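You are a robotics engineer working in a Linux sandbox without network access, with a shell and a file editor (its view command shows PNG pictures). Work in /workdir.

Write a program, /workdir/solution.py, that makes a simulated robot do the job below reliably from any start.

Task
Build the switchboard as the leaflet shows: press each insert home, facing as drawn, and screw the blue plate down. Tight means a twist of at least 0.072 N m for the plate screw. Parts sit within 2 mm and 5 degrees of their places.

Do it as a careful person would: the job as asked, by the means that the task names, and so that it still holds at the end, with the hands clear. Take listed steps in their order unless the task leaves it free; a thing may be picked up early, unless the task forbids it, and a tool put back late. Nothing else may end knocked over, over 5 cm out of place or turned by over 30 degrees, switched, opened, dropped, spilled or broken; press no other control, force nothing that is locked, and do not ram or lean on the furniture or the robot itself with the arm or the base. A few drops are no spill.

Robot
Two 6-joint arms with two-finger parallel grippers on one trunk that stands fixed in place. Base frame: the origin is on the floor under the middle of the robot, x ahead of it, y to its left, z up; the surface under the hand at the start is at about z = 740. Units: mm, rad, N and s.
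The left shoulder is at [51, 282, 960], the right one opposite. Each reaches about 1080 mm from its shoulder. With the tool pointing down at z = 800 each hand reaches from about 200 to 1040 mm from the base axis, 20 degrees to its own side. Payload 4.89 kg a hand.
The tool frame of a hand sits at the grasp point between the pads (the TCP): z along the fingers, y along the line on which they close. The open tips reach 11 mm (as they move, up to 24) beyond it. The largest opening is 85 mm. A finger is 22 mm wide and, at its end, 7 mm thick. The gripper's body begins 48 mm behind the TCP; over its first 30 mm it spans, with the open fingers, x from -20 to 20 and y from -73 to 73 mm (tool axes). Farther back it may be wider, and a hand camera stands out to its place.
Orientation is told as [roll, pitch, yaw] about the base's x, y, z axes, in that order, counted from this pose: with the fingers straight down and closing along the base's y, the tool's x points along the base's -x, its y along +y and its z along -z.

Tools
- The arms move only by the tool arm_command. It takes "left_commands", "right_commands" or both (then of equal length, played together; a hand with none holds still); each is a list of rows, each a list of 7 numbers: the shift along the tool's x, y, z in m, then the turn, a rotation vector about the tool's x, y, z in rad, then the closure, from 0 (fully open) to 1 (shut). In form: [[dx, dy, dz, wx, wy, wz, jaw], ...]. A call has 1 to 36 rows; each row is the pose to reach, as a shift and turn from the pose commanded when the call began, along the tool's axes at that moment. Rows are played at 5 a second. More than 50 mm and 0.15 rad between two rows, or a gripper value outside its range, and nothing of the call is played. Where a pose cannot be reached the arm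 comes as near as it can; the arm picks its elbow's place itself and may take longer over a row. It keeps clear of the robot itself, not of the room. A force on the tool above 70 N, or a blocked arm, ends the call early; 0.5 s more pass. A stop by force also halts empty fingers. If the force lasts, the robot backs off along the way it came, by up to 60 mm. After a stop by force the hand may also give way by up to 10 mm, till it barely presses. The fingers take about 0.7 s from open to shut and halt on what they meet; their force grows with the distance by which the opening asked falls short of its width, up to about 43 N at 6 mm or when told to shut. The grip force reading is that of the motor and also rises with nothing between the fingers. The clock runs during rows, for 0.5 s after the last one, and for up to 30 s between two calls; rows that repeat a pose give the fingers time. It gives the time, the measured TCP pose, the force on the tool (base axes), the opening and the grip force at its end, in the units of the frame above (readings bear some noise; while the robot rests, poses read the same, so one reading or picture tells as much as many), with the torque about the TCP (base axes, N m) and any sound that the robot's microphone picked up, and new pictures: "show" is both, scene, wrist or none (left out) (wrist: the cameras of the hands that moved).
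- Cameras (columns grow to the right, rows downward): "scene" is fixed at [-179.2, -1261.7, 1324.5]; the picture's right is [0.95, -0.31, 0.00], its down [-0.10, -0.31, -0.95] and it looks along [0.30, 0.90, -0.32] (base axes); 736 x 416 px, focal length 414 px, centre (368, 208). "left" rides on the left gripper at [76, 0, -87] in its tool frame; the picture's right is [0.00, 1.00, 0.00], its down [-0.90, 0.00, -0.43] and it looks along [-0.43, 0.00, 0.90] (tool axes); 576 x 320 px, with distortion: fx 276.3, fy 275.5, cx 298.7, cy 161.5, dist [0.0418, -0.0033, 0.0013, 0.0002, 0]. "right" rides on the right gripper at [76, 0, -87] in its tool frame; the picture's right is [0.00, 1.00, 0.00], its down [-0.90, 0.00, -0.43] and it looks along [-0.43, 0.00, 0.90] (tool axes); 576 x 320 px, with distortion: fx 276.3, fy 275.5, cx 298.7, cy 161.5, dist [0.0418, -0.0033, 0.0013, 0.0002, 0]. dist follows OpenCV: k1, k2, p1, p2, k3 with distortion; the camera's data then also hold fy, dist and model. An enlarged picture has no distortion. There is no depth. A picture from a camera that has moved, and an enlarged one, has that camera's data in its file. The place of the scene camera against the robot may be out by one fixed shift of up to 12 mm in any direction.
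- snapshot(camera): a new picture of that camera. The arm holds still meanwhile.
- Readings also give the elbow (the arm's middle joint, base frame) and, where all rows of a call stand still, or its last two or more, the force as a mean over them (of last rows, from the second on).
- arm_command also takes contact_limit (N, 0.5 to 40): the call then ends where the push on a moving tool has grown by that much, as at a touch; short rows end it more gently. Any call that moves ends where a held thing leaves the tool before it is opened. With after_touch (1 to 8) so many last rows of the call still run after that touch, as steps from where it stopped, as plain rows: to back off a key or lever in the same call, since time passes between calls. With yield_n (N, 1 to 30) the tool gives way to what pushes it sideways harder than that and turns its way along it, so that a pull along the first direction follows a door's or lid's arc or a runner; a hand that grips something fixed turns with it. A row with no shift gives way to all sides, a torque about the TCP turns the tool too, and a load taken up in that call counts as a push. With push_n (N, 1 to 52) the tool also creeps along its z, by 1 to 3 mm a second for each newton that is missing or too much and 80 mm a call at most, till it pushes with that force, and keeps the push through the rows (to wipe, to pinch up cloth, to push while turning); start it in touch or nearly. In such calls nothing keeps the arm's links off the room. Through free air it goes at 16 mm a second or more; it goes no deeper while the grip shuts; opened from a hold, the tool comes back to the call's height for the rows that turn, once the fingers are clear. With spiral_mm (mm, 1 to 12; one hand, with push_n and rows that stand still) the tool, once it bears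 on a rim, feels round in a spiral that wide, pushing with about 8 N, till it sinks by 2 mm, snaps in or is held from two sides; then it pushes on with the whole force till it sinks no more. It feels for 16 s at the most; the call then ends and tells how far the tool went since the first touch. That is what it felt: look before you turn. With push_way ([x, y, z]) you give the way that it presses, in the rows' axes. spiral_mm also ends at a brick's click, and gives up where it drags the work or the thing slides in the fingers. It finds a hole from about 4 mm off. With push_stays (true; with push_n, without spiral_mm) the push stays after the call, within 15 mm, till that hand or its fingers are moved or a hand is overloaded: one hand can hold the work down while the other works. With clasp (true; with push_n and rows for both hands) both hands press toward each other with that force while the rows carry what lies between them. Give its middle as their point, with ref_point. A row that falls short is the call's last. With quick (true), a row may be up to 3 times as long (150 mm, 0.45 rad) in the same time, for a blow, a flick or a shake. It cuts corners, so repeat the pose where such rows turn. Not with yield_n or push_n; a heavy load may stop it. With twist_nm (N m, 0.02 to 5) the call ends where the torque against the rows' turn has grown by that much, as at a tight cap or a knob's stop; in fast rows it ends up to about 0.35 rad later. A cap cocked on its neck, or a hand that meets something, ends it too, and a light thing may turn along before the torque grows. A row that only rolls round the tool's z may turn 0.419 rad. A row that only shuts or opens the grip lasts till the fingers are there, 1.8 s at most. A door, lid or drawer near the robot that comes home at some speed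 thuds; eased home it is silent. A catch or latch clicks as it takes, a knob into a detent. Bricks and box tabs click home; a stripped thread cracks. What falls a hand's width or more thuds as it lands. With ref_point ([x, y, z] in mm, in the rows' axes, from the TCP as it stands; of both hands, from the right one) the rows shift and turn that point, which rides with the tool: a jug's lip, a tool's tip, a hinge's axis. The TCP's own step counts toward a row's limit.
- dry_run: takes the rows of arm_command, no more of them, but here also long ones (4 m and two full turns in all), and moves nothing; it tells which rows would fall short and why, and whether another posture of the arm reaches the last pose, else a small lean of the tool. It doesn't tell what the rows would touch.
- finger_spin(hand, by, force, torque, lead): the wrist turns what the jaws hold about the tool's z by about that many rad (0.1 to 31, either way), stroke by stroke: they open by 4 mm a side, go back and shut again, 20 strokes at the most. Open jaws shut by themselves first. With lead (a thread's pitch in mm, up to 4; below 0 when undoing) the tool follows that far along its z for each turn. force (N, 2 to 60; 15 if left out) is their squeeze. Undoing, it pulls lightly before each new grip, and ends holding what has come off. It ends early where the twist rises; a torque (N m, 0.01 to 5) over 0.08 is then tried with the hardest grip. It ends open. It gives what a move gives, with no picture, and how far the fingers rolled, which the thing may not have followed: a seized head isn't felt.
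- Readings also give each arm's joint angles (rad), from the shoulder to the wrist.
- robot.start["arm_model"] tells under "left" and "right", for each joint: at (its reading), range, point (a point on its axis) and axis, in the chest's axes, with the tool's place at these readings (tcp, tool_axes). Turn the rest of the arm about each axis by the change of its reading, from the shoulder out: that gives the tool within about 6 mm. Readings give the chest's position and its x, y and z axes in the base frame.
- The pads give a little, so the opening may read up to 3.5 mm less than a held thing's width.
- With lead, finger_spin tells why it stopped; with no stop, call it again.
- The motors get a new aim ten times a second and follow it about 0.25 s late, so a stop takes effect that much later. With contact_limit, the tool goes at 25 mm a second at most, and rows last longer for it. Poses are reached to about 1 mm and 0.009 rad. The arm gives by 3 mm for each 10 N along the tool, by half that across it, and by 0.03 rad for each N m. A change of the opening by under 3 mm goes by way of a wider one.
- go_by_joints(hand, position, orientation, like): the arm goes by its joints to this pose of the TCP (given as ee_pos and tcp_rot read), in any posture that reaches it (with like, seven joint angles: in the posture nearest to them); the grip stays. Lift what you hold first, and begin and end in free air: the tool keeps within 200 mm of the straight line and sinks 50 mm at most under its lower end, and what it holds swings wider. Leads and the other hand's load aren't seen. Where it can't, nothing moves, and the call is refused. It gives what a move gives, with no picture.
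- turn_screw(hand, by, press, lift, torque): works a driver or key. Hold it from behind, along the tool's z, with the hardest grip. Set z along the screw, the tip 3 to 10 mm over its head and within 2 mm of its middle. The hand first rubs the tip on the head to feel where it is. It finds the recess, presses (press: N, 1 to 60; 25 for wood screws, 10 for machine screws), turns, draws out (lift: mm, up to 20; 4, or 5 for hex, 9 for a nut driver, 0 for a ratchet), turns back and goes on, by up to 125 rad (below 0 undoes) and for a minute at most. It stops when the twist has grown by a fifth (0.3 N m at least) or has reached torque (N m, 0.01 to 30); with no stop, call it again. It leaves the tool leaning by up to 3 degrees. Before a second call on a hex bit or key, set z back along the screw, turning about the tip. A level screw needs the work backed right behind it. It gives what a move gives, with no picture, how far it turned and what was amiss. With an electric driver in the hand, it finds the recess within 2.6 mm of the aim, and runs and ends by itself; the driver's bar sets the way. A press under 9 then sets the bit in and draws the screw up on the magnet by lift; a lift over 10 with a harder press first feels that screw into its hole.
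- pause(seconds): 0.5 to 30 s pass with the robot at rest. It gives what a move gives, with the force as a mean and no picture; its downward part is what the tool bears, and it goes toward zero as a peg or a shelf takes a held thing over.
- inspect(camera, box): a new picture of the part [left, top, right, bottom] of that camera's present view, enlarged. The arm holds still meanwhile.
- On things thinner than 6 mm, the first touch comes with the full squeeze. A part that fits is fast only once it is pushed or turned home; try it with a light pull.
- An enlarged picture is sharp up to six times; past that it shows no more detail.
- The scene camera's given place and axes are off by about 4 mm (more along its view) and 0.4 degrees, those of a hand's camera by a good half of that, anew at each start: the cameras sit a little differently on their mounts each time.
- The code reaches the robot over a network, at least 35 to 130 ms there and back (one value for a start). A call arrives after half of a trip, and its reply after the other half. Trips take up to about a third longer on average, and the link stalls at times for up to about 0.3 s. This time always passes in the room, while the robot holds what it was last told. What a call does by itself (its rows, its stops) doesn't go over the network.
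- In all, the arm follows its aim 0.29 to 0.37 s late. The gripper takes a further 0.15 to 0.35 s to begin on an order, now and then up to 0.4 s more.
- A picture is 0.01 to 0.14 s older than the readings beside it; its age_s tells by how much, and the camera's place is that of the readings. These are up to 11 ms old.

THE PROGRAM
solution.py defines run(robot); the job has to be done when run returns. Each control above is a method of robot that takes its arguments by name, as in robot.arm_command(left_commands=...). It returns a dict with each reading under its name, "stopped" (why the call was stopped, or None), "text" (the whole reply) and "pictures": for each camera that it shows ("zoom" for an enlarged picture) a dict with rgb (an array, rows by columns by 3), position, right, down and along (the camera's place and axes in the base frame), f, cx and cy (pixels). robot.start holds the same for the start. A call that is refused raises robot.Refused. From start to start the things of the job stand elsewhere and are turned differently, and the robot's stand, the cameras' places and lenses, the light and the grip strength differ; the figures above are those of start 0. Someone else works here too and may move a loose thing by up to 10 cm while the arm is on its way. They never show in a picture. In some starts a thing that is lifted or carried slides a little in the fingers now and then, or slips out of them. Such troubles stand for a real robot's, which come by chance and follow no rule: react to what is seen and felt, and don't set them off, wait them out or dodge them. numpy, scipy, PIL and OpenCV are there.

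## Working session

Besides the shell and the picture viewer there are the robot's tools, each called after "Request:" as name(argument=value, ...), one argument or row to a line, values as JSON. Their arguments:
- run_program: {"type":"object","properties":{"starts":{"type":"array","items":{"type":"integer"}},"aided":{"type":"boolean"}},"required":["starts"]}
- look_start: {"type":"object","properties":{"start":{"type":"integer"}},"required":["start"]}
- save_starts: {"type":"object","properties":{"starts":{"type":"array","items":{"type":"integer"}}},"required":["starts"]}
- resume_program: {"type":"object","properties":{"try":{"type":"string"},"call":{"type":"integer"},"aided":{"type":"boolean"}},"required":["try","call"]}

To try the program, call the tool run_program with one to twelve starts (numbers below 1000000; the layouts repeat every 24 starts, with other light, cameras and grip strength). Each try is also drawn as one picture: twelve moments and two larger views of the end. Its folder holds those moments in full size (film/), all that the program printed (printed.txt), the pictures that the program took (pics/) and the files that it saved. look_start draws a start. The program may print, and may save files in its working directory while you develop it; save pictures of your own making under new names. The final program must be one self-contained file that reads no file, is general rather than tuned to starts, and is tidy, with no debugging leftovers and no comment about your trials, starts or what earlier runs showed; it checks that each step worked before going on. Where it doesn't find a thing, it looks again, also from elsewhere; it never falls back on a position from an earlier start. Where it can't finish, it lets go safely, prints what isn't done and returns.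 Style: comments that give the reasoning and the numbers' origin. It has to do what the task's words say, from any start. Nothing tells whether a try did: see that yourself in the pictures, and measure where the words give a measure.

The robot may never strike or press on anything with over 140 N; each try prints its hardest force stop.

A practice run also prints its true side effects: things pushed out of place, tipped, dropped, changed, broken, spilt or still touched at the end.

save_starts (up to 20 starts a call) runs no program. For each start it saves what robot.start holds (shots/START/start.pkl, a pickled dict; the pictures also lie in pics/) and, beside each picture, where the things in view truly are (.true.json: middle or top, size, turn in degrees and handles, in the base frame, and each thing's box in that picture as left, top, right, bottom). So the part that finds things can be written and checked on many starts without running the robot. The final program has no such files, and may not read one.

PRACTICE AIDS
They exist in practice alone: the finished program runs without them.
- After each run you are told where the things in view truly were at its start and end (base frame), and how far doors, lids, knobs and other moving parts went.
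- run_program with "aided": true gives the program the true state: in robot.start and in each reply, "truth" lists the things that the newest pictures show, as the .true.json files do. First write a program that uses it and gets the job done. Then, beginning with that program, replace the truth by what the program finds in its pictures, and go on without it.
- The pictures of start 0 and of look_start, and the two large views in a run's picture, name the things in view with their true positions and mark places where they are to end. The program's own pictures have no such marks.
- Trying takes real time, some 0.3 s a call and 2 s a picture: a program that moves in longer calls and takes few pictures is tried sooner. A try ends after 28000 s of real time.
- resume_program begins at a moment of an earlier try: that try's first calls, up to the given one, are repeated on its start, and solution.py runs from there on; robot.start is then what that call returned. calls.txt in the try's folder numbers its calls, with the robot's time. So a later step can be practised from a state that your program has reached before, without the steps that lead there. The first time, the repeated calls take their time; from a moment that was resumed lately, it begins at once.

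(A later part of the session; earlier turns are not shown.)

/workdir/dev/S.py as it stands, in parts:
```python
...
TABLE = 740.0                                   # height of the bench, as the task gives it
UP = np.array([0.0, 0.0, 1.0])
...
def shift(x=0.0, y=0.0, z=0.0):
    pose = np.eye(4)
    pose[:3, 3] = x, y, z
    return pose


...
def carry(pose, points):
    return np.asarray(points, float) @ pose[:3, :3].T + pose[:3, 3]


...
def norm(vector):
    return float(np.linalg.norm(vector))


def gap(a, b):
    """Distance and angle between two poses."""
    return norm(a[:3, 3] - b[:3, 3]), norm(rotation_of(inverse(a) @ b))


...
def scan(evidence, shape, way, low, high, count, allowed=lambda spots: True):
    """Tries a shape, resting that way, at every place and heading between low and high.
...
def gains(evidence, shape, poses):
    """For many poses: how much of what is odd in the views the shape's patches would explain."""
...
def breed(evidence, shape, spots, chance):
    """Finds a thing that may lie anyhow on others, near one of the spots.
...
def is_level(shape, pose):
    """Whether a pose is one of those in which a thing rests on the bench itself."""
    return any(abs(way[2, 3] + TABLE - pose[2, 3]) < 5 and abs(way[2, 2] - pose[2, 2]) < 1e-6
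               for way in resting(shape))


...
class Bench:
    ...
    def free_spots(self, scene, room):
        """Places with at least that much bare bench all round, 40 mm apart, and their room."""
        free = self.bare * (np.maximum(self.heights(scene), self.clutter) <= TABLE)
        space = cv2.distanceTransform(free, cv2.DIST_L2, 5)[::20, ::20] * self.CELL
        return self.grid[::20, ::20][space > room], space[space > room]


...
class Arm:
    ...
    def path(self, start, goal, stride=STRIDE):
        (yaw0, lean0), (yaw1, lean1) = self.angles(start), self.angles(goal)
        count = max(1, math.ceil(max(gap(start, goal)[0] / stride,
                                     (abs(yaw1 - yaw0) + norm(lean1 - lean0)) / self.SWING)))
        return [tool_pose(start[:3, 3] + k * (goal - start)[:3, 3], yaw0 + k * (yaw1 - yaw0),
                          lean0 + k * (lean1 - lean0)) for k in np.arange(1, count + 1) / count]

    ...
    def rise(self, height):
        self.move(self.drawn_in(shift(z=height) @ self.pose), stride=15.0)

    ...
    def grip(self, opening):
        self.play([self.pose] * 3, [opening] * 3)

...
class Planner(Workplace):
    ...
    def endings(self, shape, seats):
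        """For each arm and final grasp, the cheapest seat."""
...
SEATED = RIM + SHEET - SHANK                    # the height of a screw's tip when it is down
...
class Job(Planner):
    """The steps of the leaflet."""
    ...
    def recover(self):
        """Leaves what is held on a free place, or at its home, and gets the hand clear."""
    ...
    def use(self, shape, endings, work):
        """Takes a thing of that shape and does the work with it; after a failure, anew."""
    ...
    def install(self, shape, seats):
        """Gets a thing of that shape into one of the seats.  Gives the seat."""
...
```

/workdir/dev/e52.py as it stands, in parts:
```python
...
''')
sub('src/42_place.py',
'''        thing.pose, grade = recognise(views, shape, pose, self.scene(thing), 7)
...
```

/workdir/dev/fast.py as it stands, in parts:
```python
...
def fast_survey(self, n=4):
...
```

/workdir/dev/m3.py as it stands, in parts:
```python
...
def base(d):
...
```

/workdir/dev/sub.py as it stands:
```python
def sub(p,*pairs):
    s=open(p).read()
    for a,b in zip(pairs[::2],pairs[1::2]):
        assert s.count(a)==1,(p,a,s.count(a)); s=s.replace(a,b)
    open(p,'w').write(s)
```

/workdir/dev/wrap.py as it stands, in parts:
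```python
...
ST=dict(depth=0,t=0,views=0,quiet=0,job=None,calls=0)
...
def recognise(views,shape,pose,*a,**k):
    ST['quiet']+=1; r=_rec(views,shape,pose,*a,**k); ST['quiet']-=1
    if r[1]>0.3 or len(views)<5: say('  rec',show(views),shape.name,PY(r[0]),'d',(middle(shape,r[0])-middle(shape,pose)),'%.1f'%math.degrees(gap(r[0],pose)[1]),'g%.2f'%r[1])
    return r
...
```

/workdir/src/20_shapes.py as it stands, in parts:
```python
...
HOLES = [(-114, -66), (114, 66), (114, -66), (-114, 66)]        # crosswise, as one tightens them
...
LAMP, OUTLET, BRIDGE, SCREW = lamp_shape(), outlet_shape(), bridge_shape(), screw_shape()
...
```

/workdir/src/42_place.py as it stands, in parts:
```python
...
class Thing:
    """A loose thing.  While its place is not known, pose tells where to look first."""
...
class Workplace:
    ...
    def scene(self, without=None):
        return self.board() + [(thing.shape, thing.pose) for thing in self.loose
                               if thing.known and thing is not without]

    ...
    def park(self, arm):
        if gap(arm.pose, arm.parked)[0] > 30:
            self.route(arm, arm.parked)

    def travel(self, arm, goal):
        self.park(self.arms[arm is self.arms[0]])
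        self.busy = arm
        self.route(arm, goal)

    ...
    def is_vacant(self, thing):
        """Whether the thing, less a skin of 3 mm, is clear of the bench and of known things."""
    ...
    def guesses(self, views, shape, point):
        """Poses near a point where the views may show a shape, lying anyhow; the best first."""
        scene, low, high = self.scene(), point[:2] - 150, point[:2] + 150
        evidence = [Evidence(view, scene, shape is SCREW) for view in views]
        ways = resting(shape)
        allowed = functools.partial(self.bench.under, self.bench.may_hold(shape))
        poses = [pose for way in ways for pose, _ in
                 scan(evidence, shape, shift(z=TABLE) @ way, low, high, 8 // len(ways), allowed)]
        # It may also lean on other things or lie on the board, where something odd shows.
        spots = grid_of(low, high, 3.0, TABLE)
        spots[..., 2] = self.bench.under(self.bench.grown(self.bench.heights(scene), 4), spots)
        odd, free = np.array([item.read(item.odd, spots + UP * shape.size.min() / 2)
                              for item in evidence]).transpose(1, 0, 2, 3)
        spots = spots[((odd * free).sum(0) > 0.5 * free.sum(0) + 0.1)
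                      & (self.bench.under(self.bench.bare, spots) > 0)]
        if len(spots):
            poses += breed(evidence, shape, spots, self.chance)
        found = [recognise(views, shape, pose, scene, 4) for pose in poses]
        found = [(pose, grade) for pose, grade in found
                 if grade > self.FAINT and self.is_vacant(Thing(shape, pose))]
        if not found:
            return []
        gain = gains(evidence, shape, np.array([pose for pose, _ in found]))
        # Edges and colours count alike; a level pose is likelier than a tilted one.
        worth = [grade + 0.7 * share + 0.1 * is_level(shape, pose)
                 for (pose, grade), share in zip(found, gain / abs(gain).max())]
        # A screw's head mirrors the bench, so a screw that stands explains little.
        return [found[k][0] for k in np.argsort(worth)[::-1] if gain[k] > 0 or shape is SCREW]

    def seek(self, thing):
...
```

```bash
cd /workdir && cat src/40_arm.py; cat dev/sh.py dev/fast.py dev/wrap.py
```

```text
# -------------------------------------------------------------------------------------- arms

class Trouble(Exception):
    """A step did not work out; the text says what was seen or felt."""


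def heading(angle):
    return np.array([math.cos(angle), math.sin(angle)])


def leaning(lean):
    """The turn that makes the fingers point that way off straight down; its length is the angle."""
    return turn(lean[1], -lean[0], 0)


def tool_pose(point, yaw, lean=(0.0, 0.0)):
    return shift(*point) @ leaning(lean) @ turn(z=yaw) @ DOWN


def lean_of(pose):
    level = pose[:2, 2]
    return level * math.atan2(norm(level), -pose[2, 2]) / max(norm(level), 1e-9)


@functools.lru_cache(None)
def hand_points(opening):
    """Points all over the hand, in the tool's frame; closer together toward the finger tips."""
    body = [[-20, -73, -78, 20, 73, -48], [-42, -45, -190, 42, 45, -78],
            [20, -45, -125, 102, 45, -72]]     # the task's figures; last, the camera
    points = []
    for box in [*finger_shape(opening).blocks[:, :6], *body]:
        low, high = np.reshape(box, (2, 3))
        step = np.interp(tip_depth(opening) - high[2], [0, 70], [4, 22])
        counts = np.ceil((high - low) / step).astype(int)
        shares = np.array(list(np.ndindex(*counts + 1))) / counts
        points.append(low + (high - low) * shares[(shares % 1 == 0).any(1)])
    return np.vstack(points)


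class Arm:
    """One arm with its gripper and camera."""

    STRIDE, SWING = 45.0, 0.14                  # of a row; the robot takes 50 mm and 0.15 rad
    NEAR = 205.0                                # nearer to the foot, the wrist would meet the robot
    JOINT = 50 * np.array([[*heading(k * math.pi / 4), -0.7] for k in range(8)] + [[0, 0, -1.1]])

    def __init__(self, robot, side):
        self.robot, self.side = robot, side
        model = robot.start["arm_model"][side]
        point, axis = np.array(model["point"]), np.array(model["axis"])
        self.foot = point[0] + robot.start["chest position"]
        # Lengths from the robot's own model: upper arm and forearm, the wrist's sideways
        # offset, its short link, and the way from its middle to the TCP.
        links = [point[3] - point[1], point[4] - point[3]]
        self.span = sum(norm(link - axis[1] * (link @ axis[1])) for link in links)
        self.offset = (point[6] - point[0]) @ axis[1]
        self.link = abs((point[6] - point[4]) @ axis[5])
        self.hand = abs((model["tcp"] - point[5]) @ axis[6])
        self.roll_limit = model["range"][6][1]
        sign = np.sign(self.foot[1])            # parked, it is out of the other arm's way
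        self.parked = tool_pose([400, 700 * sign, TABLE + 340], 0.6 * sign)

        self.bias = np.zeros(3)                 # added to its readings, see calibrate
        self.fix = np.eye(4)                    # from the camera's stated place to its true one
        self.asked = 85.0                       # the opening asked of the fingers
        self.load = self.held = None            # the thing held, and its pose in the tool's frame
        self.width = 0.0                        # its width between the pads
        self.read(robot.start)
        picture = robot.start["pictures"][side]
        self.lens = picture["f"], np.array([picture["cx"], picture["cy"]])
        self.frame = np.array(picture["rgb"].shape[1::-1])
        self.mount = inverse(self.pose) @ camera_pose(picture)

    def read(self, reply):
        self.pose = shift(*self.bias + reply[self.side + "_ee_pos"])
        self.pose[:3, :3] = (Rotation.from_euler("xyz", reply[self.side + "_tcp_rot"]).as_matrix()
                             @ DOWN[:3, :3])
        self.opening = reply[self.side + "_gripper_width"]
        self.force = np.array(reply[self.side + "_ft_force"])
        self.stopped, self.text = reply["stopped"] or "", reply["text"]

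    # ---- reach

    def bearing(self, point):
        return math.atan2(point[1] - self.foot[1], point[0] - self.foot[0])

    def posture(self, pose):
        """For a pose of the tool: the length that the arm has to spare, its bearing, the roll of
        its wrist, and the places of the wrist's three joints."""
        wrist = carry(pose, [0, 0, -self.hand])
        sideways = self.offset / max(norm((wrist - self.foot)[:2]), abs(self.offset))
        bearing = self.bearing(wrist) - math.asin(sideways)
        (x, y, z), (c, s) = pose[:3, 2], heading(bearing)
        link = np.array([-z * c, -z * s, x * c + y * s])
        link /= max(norm(link), 1e-9)
        bend = wrist - self.link * link
        end = bend - self.offset * np.array([-s, c, 0])
        roll = math.atan2(-link @ pose[:3, 1], -link @ pose[:3, 0])
        return self.span - norm(end - self.foot), bearing, roll, np.array([wrist, bend, end])

    def reaches(self, pose, spare=6.0):
        """With under 6 mm to spare the elbow is within 0.25 rad of straight."""
        left, _, roll, joints = self.posture(pose)
        return (left > spare and abs(roll) < self.roll_limit - 0.06
                and norm((joints[1] - self.foot)[:2]) > self.NEAR)

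    def drawn_in(self, pose):
        """The pose, moved toward the arm's foot or away from it as far as it is out of reach."""
        for _ in range(6):
            left, bearing, _, joints = self.posture(pose)
            cramped = self.NEAR - norm((joints[1] - self.foot)[:2])
            pose = shift(*(min(left - 2, 0) + max(cramped, 0)) * heading(bearing)) @ pose
        return pose

    def body(self, pose, opening):
        """Points on the hand and under the wrist's joints."""
        joints = self.posture(pose)[3][:, None] + self.JOINT
        return np.vstack([carry(pose, hand_points(round(opening))), *joints])

    def angles(self, pose):
        """Yaw and lean of a pose; the yaw is counted the way that the wrist can go."""
        lean = lean_of(pose)
        yaw = yaw_of(leaning(-lean) @ pose)
        _, bearing, roll, _ = self.posture(pose)
        return bearing + roll + wrap(yaw - bearing - roll), lean

    # ---- moves

    def play(self, poses, openings=None, **options):
        """Plays poses as rows.  They count from where the tool is, so misses do not add up."""
        back, rows = inverse(self.pose), []
        for pose, self.asked in zip(poses, openings or [self.asked] * len(poses)):
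            step = back @ pose
            rows.append([*map(float, step[:3, 3] / 1000), *map(float, rotation_of(step)),
                         float(np.clip(1 - self.asked / 85, 0, 1))])
        try:
            self.read(self.robot.arm_command(**{self.side + "_commands": rows}, **options))
        except self.robot.Refused as refusal:
            raise Trouble(f"a move was refused ({refusal})") from refusal
        if self.load:
            self.load.pose = self.pose @ self.held
            if "left the tool" in self.stopped or self.opening < self.width / 2:
                load, self.load = self.load, None
                self.grip(0)
                if self.opening > 2:            # the fingers have caught a thinner part of it
                    self.load, self.width = load, self.opening
                raise Trouble(f"it slipped {'in' if self.load else 'out of'} the fingers")

    def path(self, start, goal, stride=STRIDE):
        (yaw0, lean0), (yaw1, lean1) = self.angles(start), self.angles(goal)
        count = max(1, math.ceil(max(gap(start, goal)[0] / stride,
                                     (abs(yaw1 - yaw0) + norm(lean1 - lean0)) / self.SWING)))
        return [tool_pose(start[:3, 3] + k * (goal - start)[:3, 3], yaw0 + k * (yaw1 - yaw0),
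                          lean0 + k * (lean1 - lean0)) for k in np.arange(1, count + 1) / count]

    def move(self, *goals, stride=STRIDE, rest=1, **options):
        """Goes through the goals in straight lines, then rests for some rows."""
        poses = [pose for a, b in zip((self.pose, *goals), goals)
                 for pose in self.path(a, b, stride)] + [goals[-1]] * rest
        while poses:
            poses[:1] = self.path(self.pose, poses[0], self.STRIDE + 4)
            # A call turns by less than half a turn, where a rotation vector would flip over.
            count = 1
            while count < min(36, len(poses)) and gap(self.pose, poses[count])[1] < 2.6:
                count += 1
            self.play(poses[:count], **options)
            if "left the tool" in self.stopped:         # what had slipped still hung on till here
                continue
            if self.stopped or gap(self.pose, poses[count - 1])[0] > 15:
                raise Trouble(f"the {self.side} arm stopped short ({self.stopped})")
            del poses[:count]

    def creep(self, goal):
        """A slow move near things, which ends at a touch."""
        self.move(goal, stride=5.0, contact_limit=8.0)

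    def rise(self, height):
        self.move(self.drawn_in(shift(z=height) @ self.pose), stride=15.0)

    def servo(self, goal, within, swing, tries=6):
        """A move misses by up to 1 mm, at the TCP or at the foot of the load.  Short ones take
        that out; they overshoot, hence 0.7."""
        foot = self.held[:3, 3] if self.load else np.zeros(3)
        for _ in range(tries):
            way, spin = carry(goal - self.pose, foot), rotation_of(goal @ inverse(self.pose))
            if norm(way[:2]) < within and abs(way[2]) < 0.7 and abs(spin[2]) < swing:
                break
            change = np.append(0.7 * way, np.clip(spin * [0.3, 0.3, 0.7], -0.08, 0.08))
            self.play([nudged(self.pose, change, np.eye(3), carry(self.pose, foot))] * 2)

    def press(self, force, poses, **options):
        """Creeps straight down till it bears with that force, and keeps it through the poses."""
        self.play(poses, push_n=force, push_way=list(map(float, -self.pose[2, :3])), **options)

    def push(self, force, rows, **options):
        self.press(force, [self.pose] * rows, **options)

    def ease(self):
        """Takes a push off.  The arm has given 0.3 mm for each newton."""
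        self.play([shift(z=0.3 * max(self.force[2] - 1, 0)) @ self.pose] * 2)

    def grip(self, opening):
        self.play([self.pose] * 3, [opening] * 3)

    def hold(self, pose):
        """Takes the load to be at that pose."""
        self.held, self.load.pose = inverse(self.pose) @ pose, pose

    def release(self, play):
        """Takes the push off, then opens by play."""
        self.ease()
        self.load = None
        self.grip(self.width + play)

    # ---- camera

    def aim(self, point, bearing, slant, distance):
        """The tool's pose that has the camera see point from that distance, along a line with
        that bearing and slant from straight down.  The point is 0.1 rad off the picture's
        middle, away from the fingers."""
        own_slant = math.acos(self.mount[2, 2])
        line = np.append(math.sin(slant) * heading(bearing), -math.cos(slant))
        pose = tool_pose(point - distance * line, bearing,
                         (slant + 0.1 - own_slant) * heading(bearing))
        return pose @ shift(*-self.mount[:3, 3])

    def look(self, points=None, margin=6.0):
        """An enlarged picture that holds the points, or the whole view; it has no distortion."""
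        box = [0, 0, *self.frame]
        if points is not None:
            local = carry(inverse(self.pose @ self.mount @ self.fix), points)
            pixels = self.lens[1] + self.lens[0] * local[:, :2] / np.maximum(local[:, 2:], 20)
            edge = margin * self.lens[0] / max(local[:, 2].mean(), 20)
            low = np.clip(pixels.min(0) - edge, 0, self.frame - 20)
            high = np.clip(pixels.max(0) + edge, low + 20, self.frame)
            box = [*low, *high]
        reply = self.robot.inspect(camera=self.side, box=[int(value) for value in box])
        in_hand = [(finger_shape(self.opening), np.eye(4))]
        if self.load and points is None:
            in_hand.append((self.load.shape, self.held))
        return self.place(View(reply["pictures"]["zoom"], in_hand))

    def place(self, view):
        stated = shift(*self.bias) @ view.stated
        return view.place(stated @ self.fix, stated @ inverse(self.mount))

    def calibrate(self, views, pose):
        """Finds the camera's true place on the hand from views of the base from all round.

        Gives the base's pose as this arm measures it.
        """
        # The task gives the mount's error as about 2.5 mm and 0.004 rad, more along the view.
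        freedom = np.array([20, 20, 3, 0, 0, 0.2, 4, 4, 8, 0.005, 0.005, 0.005, 0.3])
        change = np.zeros(len(freedom))
        guesses = [sweep([view], BASE, pose, 12, 0.05) for view in views]

        def unpack(change):
            change = change * freedom
            self.fix = shift(*change[6:9]) @ turn(*change[9:12])
            for view in views:
                self.place(view)
            return nudged(pose, change, np.eye(3), pose[:3, 3])

        def misses(change):
            moved, blur = unpack(change), change[12] * freedom[12]
            return np.concatenate([edge.weight * (edge.misses(moved) - blur) for edge in edges]
                                  + [0.5 * change])

        for reach in 4.0, 2.0, 1.0:
            edges = [Edges(view, BASE, guess).match(reach) for view, guess in zip(views, guesses)]
            change = least_squares(misses, change, loss="soft_l1", f_scale=0.3, max_nfev=25).x
            guesses = [unpack(change)] * len(views)
        return guesses[0]

    def agree(self, measured, agreed):
        """Shifts the readings, so that both arms tell the same place for one point."""
        self.bias = self.bias + agreed - measured
        self.pose = shift(*agreed - measured) @ self.pose

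# ---- dev: drop a screw several times near the board, then put it in
import copy
def _build(self):
    self.park(self.arms[1]); fast_survey(self, 4)
    arm = self.arms[0]; robot = arm.robot
    self.install(PLATE, [shift(z=RIM)])
    screws = sorted((t for t in self.loose if t.shape is SCREW), key=lambda t: norm((t.pose - self.base)[:2, 3]))
    other = copy.copy(SCREW)
    for t in screws[1:]: t.shape = other
    holes = sorted(HOLES, key=lambda h: norm((carry(self.base, [*h, 0]) - arm.foot)[:2]))[:2]
    free = [shift(x, y, SEATED) for x, y in holes]
    rng = np.random.default_rng(int(abs(robot.start['left_ee_pos'][0]) * 10))
    def drop(arm, seat):
        p = carry(self.base, [rng.uniform(-190, 190), rng.uniform(-60, 130), RIM + rng.uniform(30, 60)])
        goal = shift(*p - arm.load.pose[:3, 3]) @ arm.pose
        self.travel(arm, goal); print('DROP at', carry(inverse(self.base), arm.load.pose[:3, 3]))
        arm.load = None; arm.grip(20); arm.rise(40)
    for k in range(3):
        self.use(SCREW, lambda: self.endings(SCREW, free), drop)
    self.install(SCREW, free)
    print('DONE')
Job.build=_build

# ---- dev: short survey (right arm; plate and screws only)
def fast_survey(self, n=4):
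    arm = self.arms[0]; self.find_board(arm); self.calibrate(arm); views = []
    for x, y in (-110, -20), (170, -20), (170, -270), (-110, -270), (-110, 230), (150, 230):
        views += self.overview(arm, *self.base[:2, 3] + (x, y), 400)
    low, high = self.base[:2, 3] - (300, 480), self.base[:2, 3] + (300, 400)
    pose, _ = scan([Evidence(v, self.scene()) for v in views], PLATE, shift(z=TABLE), low, self.base[:2, 3] + (200, -100), 1)[0]
    self.loose.append(Thing(PLATE, recognise(views, PLATE, pose, self.scene(), 4)[0])); self.learn(views)
    G = []
    for pose, l in scan([Evidence(v, self.scene()) for v in views], DRIVER, shift(z=TABLE) @ resting(DRIVER)[0], low - (0, 140), self.base[:2, 3] + (200, -250), 3):
        pose, g = recognise(views, DRIVER, pose, self.scene(), 4); G.append((g + l, Thing(DRIVER, pose)))
    t = max(G, key=lambda g: g[0])[1]; self.measure(t); self.loose.append(t); self.learn(views)
    allowed = self.bench.open & (self.bench.grown(self.bench.heights(self.scene()), 10) <= TABLE)
    G = []
    for pose, l in scan([Evidence(v, self.scene()) for v in views], SCREW, shift(z=TABLE), low, high, 10, lambda s: self.bench.under(allowed, s)):
        pose, g = recognise(views, SCREW, pose, self.scene(), 4); G.append((g + l, Thing(SCREW, pose)))
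    for _, t in sorted(G, key=lambda g: -g[0]):
        if n and norm((t.pose[:3, 3] - arm.foot)[:2]) < 900 and self.measure(t) > 0.55: self.loose.append(t); n -= 1
    self.learn(views)
    self.arms[1].span = 1.0; self.park = lambda arm: Job.park(self, arm) if arm is self.arms[0] else None


# ---- dev wrapper
import pickle, time, sys, contextlib, traceback
np.set_printoptions(suppress=True, precision=1, linewidth=250)
def P6(T): return np.r_[T[:3, 3], np.degrees(rotation_of(T))].round(1)
def PY(T): return '(%.1f %.1f %.1f y%.1f t%.1f)'%(*T[:3,3],math.degrees(yaw_of(T)),math.degrees(tilt_of(T)))
def PT(T): return '[%.1f %.1f %.1f y%.0f l%.2f]'%(*T[:3,3],math.degrees(yaw_of(T@DOWN)),norm(lean_of(T)))
ST=dict(depth=0,t=0,views=0,quiet=0,job=None,calls=0)
def show(x):
    if isinstance(x,Shape): return x.name
    if isinstance(x,Thing): return x.shape.name+PY(x.pose)
    if isinstance(x,Arm): return x.side
    if isinstance(x,Plan): return 'Plan(%.2f %s %s w%.0f %s %s)'%(x.cost,x.arm.side,show(x.thing),x.grasp.width,PT(x.pose@x.grasp.tool) if x.thing else '', 'seat'+PY(x.seat) if x.seat is not None else 'spot'+PY(x.spot))
    if isinstance(x,View): return 'v%d'%getattr(x,'n',-1)
    if isinstance(x,np.ndarray) and x.shape==(4,4): return PY(x)
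    if isinstance(x,(float,np.floating)): return '%.2f'%x
    if isinstance(x,(list,tuple)): return '['+' '.join(show(i) for i in x[:6])+']' if not(x and isinstance(x[0],tuple) and isinstance(x[0][0],Shape)) else '..'
    if callable(x): return ''
    return str(x)
def say(*a):
    if not ST.get('mute'): print('%5.0f'%ST['t'],' '*ST['depth']+' '.join(map(str,a)),flush=True)
def trace(owner,name,head=True,after=None):
    f=getattr(owner,name)
    def g(self,*a,**k):
        if head: say('>',name,*map(show,a))
        ST['depth']+=1
        try: r=f(self,*a,**k)
        except Trouble as e:
            ST['depth']-=1; say('!',name,e); raise
        ST['depth']-=1
        if r is not None or not head or after: say('<',name,*([] if head else map(show,a)),'->',show(r),after(self,*a) if after else '')
        return r
    setattr(owner,name,g)
def armstate(a,*x): return 'tq%.2f '%a.reply[a.side+'_ft_torque'][2]+'%s F%s w%.1f %s %s'%(PT(a.pose),a.force,a.opening,[l for l in a.text.split('\n') if l.startswith(('heard','the '))] or '',a.stopped[:70])
for n in 'find_board','seek','survey','pick','set_down','recover','press_in','lay_plate','start_screw','install','tighten','faults','use','find_tip','check_driver','put_back':
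    if hasattr(Job,n): trace(Job,n)
trace(Job,'calibrate',after=lambda s,a:(P6(a.fix),a.bias,PY(s.base)))
for n in 'measure','plan','guesses','comes_up':
    if hasattr(Job,n): trace(Job,n,False)
trace(Job,'track_board',False,lambda s,*a:PY(s.base))
trace(Job,'check_hold',False,lambda s,a:P6(a.held@DOWN))
for n in ('push','grip'): trace(Arm,n,False,armstate)
_stroke=Job.stroke
def stroke(self,arm,hole):
    ST['mute']=1
    try: r=_stroke(self,arm,hole)
    finally: ST['mute']=0
    T=[]
    if 'truth' in arm.robot.start:
        p=carry(self.base,[*hole,0])[:2]
        T=[(t['yaw'],t['centre'][2]) for t in arm.robot.snapshot(camera=arm.side)['truth'] if t['name']=='plate screw' and norm(np.array(t['centre'][:2])-p)<12]
    pose=arm.load.pose
    say('K h%.1f'%self.tip_height(arm),'off',carry(inverse(self.base),pose[:3,3])[:2]-hole,'F',arm.force,'sw%.0f'%math.degrees(SWEEP-wrap(yaw_of(pose)-arm.bearing(pose[:3,3])-math.pi)),'held',arm.held[:3,3],'sl%.3f'%norm(lean_of(inverse(arm.held))),PY(self.base)[1:-6],ST.get('st',''),arm.stopped[30:50],[l for l in arm.text.split('\n') if l.startswith(('heard','the '))] or '',T or '')
    return r
Job.stroke=stroke
_sight=Job.sight_tip
def sight_tip(self,arm):
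    ST['mute']=1; a=arm.load.pose; b=self.base
    try: r=_sight(self,arm)
    finally: ST['mute']=0
    ST['st']='v%d tip%s'%(ST['views']-1,(inverse(a)@arm.load.pose)[:2,3])
    if not r: say('sight_tip failed',ST['st'])
    return r
Job.sight_tip=sight_tip
_lower=Job.lower_tip
def lower_tip(self,arm,by):
    if abs(by)>0.35: say('lower_tip %.1f'%by)
    return _lower(self,arm,by)
Job.lower_tip=lower_tip
trace(Arm,'servo',False,lambda a,g,*x:(a.pose-g)[:3,3])
_read=Arm.read
def read(self,reply): ST['t']=reply['t']; ST['calls']+=1; self.reply=reply; _read(self,reply)
Arm.read=read
_look=Arm.look
def look(self,*a,**k):
    v=_look(self,*a,**k); v.n=ST['views']; ST['views']+=1; j=ST['job']
    with open('views.pkl','ab') as f: pickle.dump(dict(n=v.n,jpg=cv2.imencode('.png',v.rgb.astype(np.uint8))[1],f=v.f,centre=v.centre,stated=v.stated,camera=v.camera,tool=v.tool,opening=self.opening,side=self.side,load=self.load and (self.load.shape.name,self.held),scene=[(s.name,p) for s,p in j.scene()],lost=[(t.shape.name,t.pose) for t in j.loose if not t.known]),f)
    return v
Arm.look=look
_fit=fit
def fit(views,shape,pose,*a,**k):
    r=_fit(views,shape,pose,*a,**k)
    if not ST['quiet']: say('  fit',show(views),shape.name,PY(r[0]),'d',(middle(shape,r[0])-middle(shape,pose)),'%.1f'%math.degrees(gap(r[0],pose)[1]),'g%.2f'%r[1])
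    return r
_rec=recognise
def recognise(views,shape,pose,*a,**k):
    ST['quiet']+=1; r=_rec(views,shape,pose,*a,**k); ST['quiet']-=1
    if r[1]>0.3 or len(views)<5: say('  rec',show(views),shape.name,PY(r[0]),'d',(middle(shape,r[0])-middle(shape,pose)),'%.1f'%math.degrees(gap(r[0],pose)[1]),'g%.2f'%r[1])
    return r
_init=Job.__init__
def init(self,robot): ST['job']=self; _init(self,robot)
Job.__init__=init
_learn=Job.learn
def learn(self,views):
    _learn(self,views); b=self.bench; np.savez_compressed('bench.npz',bare=b.bare,open=b.open,clutter=b.clutter)
Job.learn=learn
_run=run
def run(robot):
    t0=time.time(); real=sys.stdout; notes=[]
    class Tee:
        def __init__(s,f): s.f=f
        def write(s,x):
            s.f.write(x)
            if x[:1].isalpha() and x[:5]!='STATE': notes.append(x[:80])
        def flush(s): s.f.flush()
    with open('out.txt','w') as f, contextlib.redirect_stdout(Tee(f)):
        try: _run(robot)
        except Exception: traceback.print_exc(file=f); notes.append(traceback.format_exc()[-300:])
    print('%.0fs real, %.0fs cpu, %d calls, %d views'%(time.time()-t0,time.process_time(),ST['calls'],ST['views']),*notes[:7],sep='\n')
```

```bash
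cd /workdir && cat dev/t45.py dev/t34.py dev/sub.py; cat src/30_vision.py
```

```text
import sys,re; sys.path.insert(0,'dev')
from t34 import *
for s,ns,p in (8,[33,34,35],(773,-248)),(8,[49,50,51],(767,-201)),(10,[33,34,35],(823,-44)),(1,[41,42,43],(709,-206)):
    V=load_run('runs/035_start%d'%s); W=[view_of(V[n]) for n in ns]; j=job_of('035_start%d'%s,W[0]); sc=W[-1].scene
    ev=[Evidence(v,sc,True) for v in W]; p=np.array(p,float); print(s)
    for way in resting(SCREW):
        for pose,l in scan(ev,SCREW,shift(z=TABLE)@way,p-150,p+150,5,lambda q:j.bench.under(j.bench.open,q)):
            q,g=recognise(W,SCREW,pose,sc,4); print('   ',middle(SCREW,q).round(),'l%.2f g%.2f gain %.0f'%(l,g,gains(ev,SCREW,q[None])[0]))
    t0=time.time(); print('  G',[np.r_[middle(SCREW,g),tilt_of(g)].round(1) for g in j.guesses(W,SCREW,np.r_[p,TABLE])[:5]],time.time()-t0)
    cv2.imwrite('/tmp/o%d.png'%s,np.hstack([e.odd for e in ev])*255)
import sys; sys.path.insert(0,'dev')
from S import *
class R: pass
def job_of(folder,view):
    r=R(); r.start=pickle.load(open('shots/%d/start.pkl'%(int(folder.split('start')[1])%24),'rb')); j=Job(r)
    b=np.load('runs/%s/bench.npz'%folder); j.bench.bare,j.bench.open,j.bench.clutter=b['bare'],b['open'],b['clutter']
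    j.base=view.scene[0][1]; j.loose=[Thing(s,p) for s,p in view.scene[1:]]
    return j
if __name__=='__main__':
  C=[('032_start28',[146,147,148],(581,-400)),('032_start33',[186,187,188],(712,-392)),('032_start33',[289,290,291],(710,-395)),('031_start5',[105,106,107],(800,80)),('031_start5',[108,109,110],(800,80))]
  RR={}
  for f,ns,p in C:
    if f not in RR: RR={f:load_run('runs/'+f)}
    W=[view_of(RR[f][n]) for n in ns]; j=job_of(f,W[-1]); t0=time.time()
    G=j.guesses(W,DRIVER,np.array([*p,TABLE]))
    print(f,ns,'%.0fs'%(time.time()-t0),[np.r_[g[:3,3],math.degrees(yaw_of(g))].round() for g in G[:3]])
    if G:
        j.home=guises(DRIVER,G[0])[0]; th=Thing(DRIVER,G[0]); j.loose.append(th); j.mishaps=[j.arms[0].pose]
        t0=time.time(); p=j.plan(DRIVER,j.drivers()); print('   plan',p.cost,p.arm.side,p.seat is not None,p.skew,p.grasp.width,'%.0fs'%(time.time()-t0))
        for g in final_grasps(DRIVER)+other_grasps(DRIVER)[2:4]:
            h=j.homing(p.arm,g); print('   home %.2f'%h.cost,gap(h.seat,j.home))
        print('   rest',j.resting_place(p.arm,DRIVER,final_grasps(DRIVER)[0],j.spots_for(th,p.arm),j.hazards(th))[0])
def sub(p,*pairs):
    s=open(p).read()
    for a,b in zip(pairs[::2],pairs[1::2]):
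        assert s.count(a)==1,(p,a,s.count(a)); s=s.replace(a,b)
    open(p,'w').write(s)


# ----------------------------------------------------------------------------------- vision

class View:
    """A picture without distortion, the camera's pose, and what the hand hides in it."""

    def __init__(self, picture, in_hand):
        self.rgb = picture["rgb"].astype(np.float32)
        self.height, self.width = self.rgb.shape[:2]
        self.f, self.centre = picture["f"], np.array([picture["cx"], picture["cy"]])
        self.stated = camera_pose(picture)
        self.in_hand = in_hand                  # shapes, with their poses in the tool's frame

    def place(self, camera, tool):
        self.camera, self.tool = camera, tool
        self.blinds = [(shape, tool @ pose) for shape, pose in self.in_hand]
        return self

    def pixels(self, points):
        local = (points - self.camera[:3, 3]) @ self.camera[:3, :3]
        return self.centre + self.f * local[..., :2] / np.maximum(local[..., 2:], 1.0)

    def rays(self, pixels):
        local = np.c_[(pixels - self.centre) / self.f, np.ones(len(pixels))]
        return local @ self.camera[:3, :3].T / np.linalg.norm(local, axis=1)[:, None]

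    def inside(self, pixels, margin=2):
        size = np.array([self.width, self.height])
        return ((pixels > margin) & (pixels < size - 1 - margin)).all(-1)

    def colours(self, pixels):
        return cv2.remap(self.rgb, pixels.astype(np.float32), None, cv2.INTER_LINEAR,
                         borderMode=cv2.BORDER_REPLICATE)

    def scale(self, point):
        """Pixels to the mm at that point."""
        return self.f / max((point - self.camera[:3, 3]) @ self.camera[:3, 2], 1.0)


def camera_pose(picture):
    axes = np.array([picture["right"], picture["down"], picture["along"]], float).T
    pose = shift(*picture["position"])
    pose[:3, :3] = Rotation.from_matrix(axes).as_matrix()
    return pose


def render(scene, eye, rays):
    """Depth and colour along rays through a scene, which is a list of (shape, pose)."""
    depth, colour = np.full(len(rays), np.inf), np.tile(BENCH, (len(rays), 1))
    for shape, pose in scene:
        line = middle(shape, pose) - eye
        near = np.flatnonzero((rays @ line) ** 2 > line @ line - norm(shape.size) ** 2 / 4)
        if len(near):
            far, shade = shape.cast(carry(inverse(pose), eye), rays[near] @ pose[:3, :3],
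                                    pose[2, :3])
            nearer = far < depth[near]
            depth[near[nearer]], colour[near[nearer]] = far[nearer], shade[nearer]
    return depth, colour


class Edges:
    """The edges of a thing that a view should show.

    The step of colour that the model gives for an edge picks that edge out from shadows and
    from its neighbours, which step another way.
    """

    STEP = 0.5                                  # px between samples across an edge

    def __init__(self, view, shape, pose, others=()):
        eye = view.camera[:3, 3]
        own_eye = carry(inverse(pose), eye)
        points, tangents = shape.outline(own_eye)
        # Marks lie inside the outline, on faces that look up; they blur when seen at a graze.
        marks = (abs(points[:, :2]) < shape.size[:2] / 2 - 1.2).all(1) & (points[:, 2] > FOOT + 2)
        grazed = (own_eye - points)[:, 2] < 0.3 * np.linalg.norm(own_eye - points, axis=1)
        if shape is DRIVER:                     # its handle looks much alike from both ends
            marks, grazed = points[:, 2] < BIT + 1, False
        shown = view.inside(view.pixels(carry(pose, points))) & ~(marks & grazed)
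        points, tangents = points[shown], tangents[shown]
        world = carry(pose, points)
        at = view.pixels(world)
        along = view.pixels(carry(pose, points + 0.1 * tangents)) - at
        along /= np.linalg.norm(along, axis=1)[:, None] + 1e-9
        across = along[:, ::-1] * [-1, 1]
        # Rays right beside the edge tell whether it shows; rays 1.5 px off, whether it stands
        # clear of other edges.
        probes = np.vstack([at + k * across for k in (-0.05, 0.05, -1.5, 1.5)])
        depth, colour = render([(shape, pose), *others, *view.blinds], eye, view.rays(probes))
        depth, colour = depth.reshape(4, -1), colour.reshape(4, -1, 3)
        step, wider = colour[1] - colour[0], colour[3] - colour[2]
        strength = np.linalg.norm(step, axis=1)
        sooner = 2.5 if shape is DRIVER else 0.7        # a ray meets a thick rod before its flank
        keep = ((depth[:2].min(0) > np.linalg.norm(world - eye, axis=1) - sooner) & (strength > 0.3)
                & (np.linalg.norm(step - wider, axis=1) < 0.5 * strength))
        # Turn each normal toward the brighter side, so that one number takes up the blur's bias.
        bright = np.where(step[keep].sum(1) > 0, 1.0, -1.0)[:, None]
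        self.view, self.scale = view, view.scale(middle(shape, pose))
        self.points, self.marks, self.at = points[keep], marks[shown][keep], at[keep]
        self.across, self.step = across[keep] * bright, step[keep] * bright / strength[keep, None]
        # A step that only comes from shading may vanish in other light, so it counts for less.
        self.trust = np.minimum(strength[keep], 1.0) ** 2

    def match(self, reach):
        """Picks for each edge the steepest slope within reach of where it should be."""
        self.reach = reach = max(2.0, reach * self.scale)
        self.found, self.weight = self.at, self.trust
        if len(self.at):
            offsets = np.arange(-round(reach) - 3, round(reach) + 3.1, self.STEP)
            line = self.at[:, None] + offsets[:, None] * self.across[:, None]
            along = self.across[:, None, ::-1] * [-1, 1]
            seen = sum(self.view.colours(line + k * along) for k in (-1, 0, 1)) / 3
            slope = gaussian_filter1d((seen * self.step[:, None]).sum(2), 1.8, axis=1,
                                      order=1) / self.STEP
            inner, offsets = slope[:, 1:-1], offsets[1:-1]
            peak = (inner >= slope[:, :-2]) & (inner > slope[:, 2:]) & (abs(offsets) <= reach)
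            worth = np.where(peak, inner * np.exp(-(offsets / reach) ** 2), 0)
            best, index = worth.argmax(1), np.arange(len(slope))
            a, b, c = (slope[index, best + k] for k in range(3))
            offset = offsets[best] + self.STEP * (a - c) / (2 * np.minimum(a - 2 * b + c, -1e-6))
            self.found = self.at + np.clip(offset, -99, 99)[:, None] * self.across
            # Grain gives slopes up to about 3 grey levels a pixel; from 15 on an edge is plain.
            self.weight = np.where(worth.max(1) > 0, np.clip((b - 3) / 12, 0, 1), 0) * self.trust
        return self

    def misses(self, pose):
        return ((self.view.pixels(carry(pose, self.points)) - self.found) * self.across).sum(1)


def nudged(pose, change, axes, pivot):
    """The pose shifted along and turned about the given axes, through the point pivot."""
    return (shift(*(pivot + axes @ change[:3])) @ turn(*(axes @ change[3:6]))
            @ shift(*-pivot) @ pose)


def sweep(views, shape, pose, reach, swing, others=()):
    """Tries a grid of shifts and turns on the bench; gives the pose with the most edges met."""
    pivot, steps = middle(shape, pose), np.linspace(-1, 1, 17 if swing else 41)
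    turns = np.linspace(-swing, swing, 7) if swing else [0.0]
    grid = np.array(list(itertools.product(reach * steps, reach * steps, turns)), np.float32)
    votes = np.zeros(len(grid))
    for view in views:
        edges = Edges(view, shape, pose, others)
        some = slice(None, None, len(edges.at) // 120 + 1)
        if len(edges.at):
            at, moves = edges.at[some], []
            for change in np.eye(6)[[0, 1, 5]] * 0.01:
                moved = carry(nudged(pose, change, np.eye(3), pivot), edges.points[some])
                moves.append((view.pixels(moved) - at) / 0.01)
            spots = np.tensordot(grid, np.float32(moves), 1) + np.float32(at)
            blur = max(0.9, reach / len(steps) * edges.scale)
            smooth = cv2.GaussianBlur(view.rgb, (0, 0), blur) * blur / 2
            slope = sum(np.einsum("gnc,nc->gn", cv2.remap(
                cv2.Sobel(smooth, -1, 1 - axis, axis, ksize=1), spots, None, cv2.INTER_LINEAR),
                np.float32(edges.step * edges.across[:, [axis]])[some]) for axis in (0, 1))
            votes += slope.clip(-8, 20) @ edges.trust[some] * some.step
    # Where the edges leave a way open, the least shift wins.
    x, y, yaw = grid[np.argmax((votes + 1) * (1 - 0.03 * np.hypot(*grid.T[:2]) / reach))]
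    return nudged(pose, np.array([x, y, 0, 0, 0, yaw]), np.eye(3), pivot)


def strictly(marks, outline):
    """The inserts share their outlines, so marks that should show and do not spoil the grade."""
    return outline * np.interp(marks, [0, 0.2, 0.45, 0.9], [0, 0.3, 0.8, 1])


def mildly(marks, outline):
    """For a thing that is known already; the hand's shadow may dim its marks."""
    return (marks + outline) / 2


def fit(views, shape, pose, freedom, reaches=(2.5, 1.2, 0.6), others=(), axes=np.eye(3),
        judge=mildly):
    """Lays a shape's edges on those in the views.  Gives its pose and a grade from 0 to 1.

    freedom is how far it is expected to be off, along and about the axes.  The grade is what
    judge makes of two shares of edges met: that of its marks and that of its outline.
    """
    start, pivot = pose, middle(shape, pose)
    freedom = np.append(freedom, 0.3)           # last: the blur's bias in px
    change = np.zeros(7)
    fine = {SCREW: 0.68, DRIVER: 1.6}.get(shape, 1.0)   # edges close together; a rough model
    for reach in reaches:
        edges = [Edges(view, shape, pose, others).match(reach * fine) for view in views]
        weight = np.concatenate([[]] + [edge.weight for edge in edges])
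        if weight.sum() < 2:
            return pose, 0.0

        def misses(change):
            moved = nudged(start, change * freedom, axes, pivot)
            return np.concatenate([edge.misses(moved) for edge in edges]) - change[6] * freedom[6]

        slack = max(0.5, edges[0].reach / 5)
        for _ in range(4):                      # Gauss-Newton, with Cauchy weights against strays
            miss = misses(change)
            slopes = np.array([misses(change + 1e-3 * e) - miss for e in np.eye(7)]).T / 1e-3
            weighted = slopes.T * weight / (1 + (miss / slack) ** 2)
            change -= np.linalg.solve(weighted @ slopes + np.eye(7), weighted @ miss + change)
        pose = nudged(start, change * freedom, axes, pivot)
    trust, marks = (np.concatenate([getattr(edge, name) for edge in edges])
                    for name in ("trust", "marks"))
    close = np.concatenate([np.full(len(edge.at), max(1.0, 0.55 * fine * edge.scale))
                            for edge in edges])
    met = trust * (abs(misses(change)) < close) * (weight > 0.15 * trust)
    # Marks that are out of sight count as half met; an outline that is out of sight, as missed.
    return pose, judge((met[marks].sum() + 1) / (trust[marks].sum() + 2),
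                       met[~marks].sum() / (trust[~marks].sum() + 1))
```

```bash
cd /workdir && cat > /tmp/e.py <<'EOF'
import sys; sys.path.insert(0,'dev')
from sub import sub
sub('src/42_place.py',
'''        poses = [pose for way in ways for pose, _ in
                 scan(evidence, shape, shift(z=TABLE) @ way, low, high, 8 // len(ways), allowed)]
''','''        places = [place for way in ways for place in
                  scan(evidence, shape, shift(z=TABLE) @ way, low, high, 8 // len(ways), allowed)]
''',
'''            poses += breed(evidence, shape, spots, self.chance)
        found = [recognise(views, shape, pose, scene, 4) for pose in poses]
        found = [(pose, grade) for pose, grade in found
                 if grade > self.FAINT and self.is_vacant(Thing(shape, pose))]
        if not found:
            return []
        gain = gains(evidence, shape, np.array([pose for pose, _ in found]))
        # Edges and colours count alike; a level pose is likelier than a tilted one.
        worth = [grade + 0.7 * share + 0.1 * is_level(shape, pose)
                 for (pose, grade), share in zip(found, gain / abs(gain).max())]
        # A screw's head mirrors the bench, so a screw that stands explains little.
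        return [found[k][0] for k in np.argsort(worth)[::-1] if gain[k] > 0 or shape is SCREW]
''','''            places += [(pose, 0.5) for pose in breed(evidence, shape, spots, self.chance)]
        found = [(*recognise(views, shape, pose, scene, 4), likeness) for pose, likeness in places]
        found = [(pose, grade, likeness) for pose, grade, likeness in found
                 if grade > self.FAINT and self.is_vacant(Thing(shape, pose))]
        if not found:
            return []
        poses, grades, likeness = map(np.array, zip(*found))
        if shape is not SCREW:                  # a screw mirrors the bench, and explains little
            gain = gains(evidence, shape, poses)
            likeness = 0.7 * gain / abs(gain).max()
        # Edges and colours count alike; a level pose is likelier than a tilted one.
        worth = grades + likeness + [0.1 * is_level(shape, pose) for pose in poses]
        return [poses[k] for k in np.argsort(-worth) if likeness[k] > 0]
''')
EOF
python3 /tmp/e.py
cat > dev/sh.py <<'EOF'

# ---- dev: drop screws over the bench, then put them in
import copy
def _build(self):
    self.park(self.arms[1]); fast_survey(self, 4)
    arm = self.arms[0]; robot = arm.robot
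    screws = sorted((t for t in self.loose if t.shape is SCREW), key=lambda t: norm((t.pose - self.base)[:2, 3]))
    other = copy.copy(SCREW)
    for t in screws: t.shape = other
    holes = sorted(HOLES, key=lambda h: norm((carry(self.base, [*h, 0]) - arm.foot)[:2]))[:3]
    free = [shift(x, y, SEATED) for x, y in holes]
    rng = np.random.default_rng(int(abs(robot.start['left_ee_pos'][0]) * 10))
    looks = [0]; _guesses = self.guesses
    def guesses(*a):
        looks[0] += 1
        if looks[0] > 5: raise KeyError
        return _guesses(*a)
    self.guesses = guesses
    def drop(arm, seat):
        spots, room = self.bench.free_spots(self.scene(arm.load), 45)
        spots = [s for s in spots if norm((s - arm.foot)[:2]) < 860 and norm((s - self.base[:3, 3])[:2]) < 260]
        p = spots[rng.integers(len(spots))] + UP * rng.uniform(50, 90)
        goal = shift(*p - arm.load.pose[:3, 3]) @ arm.pose
        self.travel(arm, goal); print('DROP at', arm.load.pose[:3, 3])
        arm.load = None; arm.grip(20); arm.rise(40)
    for t in screws[:3]:
        t.shape = SCREW; looks[0] = 0
        try:
            self.use(SCREW, lambda: self.endings(SCREW, free), drop)
            used = self.install(SCREW, free); free = [s for s in free if gap(s, used)[0] > 1]
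            print('DONE')
        except (KeyError, Trouble) as e:
            print('FAILED', e); self.recover(); t.shape = other; ST['depth'] = 0
Job.build=_build
EOF
sed -i 's/scan(\[Evidence(v, self.scene()) for v in views\], SCREW/scan([Evidence(v, self.scene(), True) for v in views], SCREW/' dev/fast.py
dev/mk.sh dev/fast.py dev/sh.py dev/wrap.py && python3 dev/t45.py | grep -v '^    '
```

```text
8
  G [array([ 767.3, -201.3,  743.7,    1.4]), array([ 766.8, -200.5,  750.1,    0. ]), array([ 767.3, -201.1,  742.2,    1.5]), array([ 767.4, -200.9,  742.2,    1.4]), array([ 769. , -197.8,  741.7,    1.7])] 10.965862035751343
8
  G [array([ 767.6, -201.2,  743.7,    1.4]), array([ 770.6, -194.9,  750.1,    0. ]), array([679.7, -61. , 743.7,   1.4]), array([ 766.3, -206.7,  743.7,    1.4]), array([ 769.7, -196.9,  743.7,    1.4])] 10.875186681747437
10
  G [array([ 882.1, -186.1,  743.7,    1.4]), array([744.4,  -2.9, 743.7,   1.4]), array([817.7, -46.9, 750.1,   0. ]), array([822.8, -44.7, 743.7,   1.4])] 4.661868095397949
1
  G [array([ 742. , -200.8,  743.7,    1.4]), array([ 711.7, -192.8,  743.7,    1.4]), array([ 859.2, -149.3,  743.7,    1.4]), array([ 748.6, -222.3,  750.1,    0. ]), array([ 728.6, -199. ,  743.7,    1.4])] 4.579692840576172[ WARN:0@18.251] global loadsave.cpp:1063 imwrite_ Unsupported depth image for selected encoder is fallbacked to CV_8U.
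```

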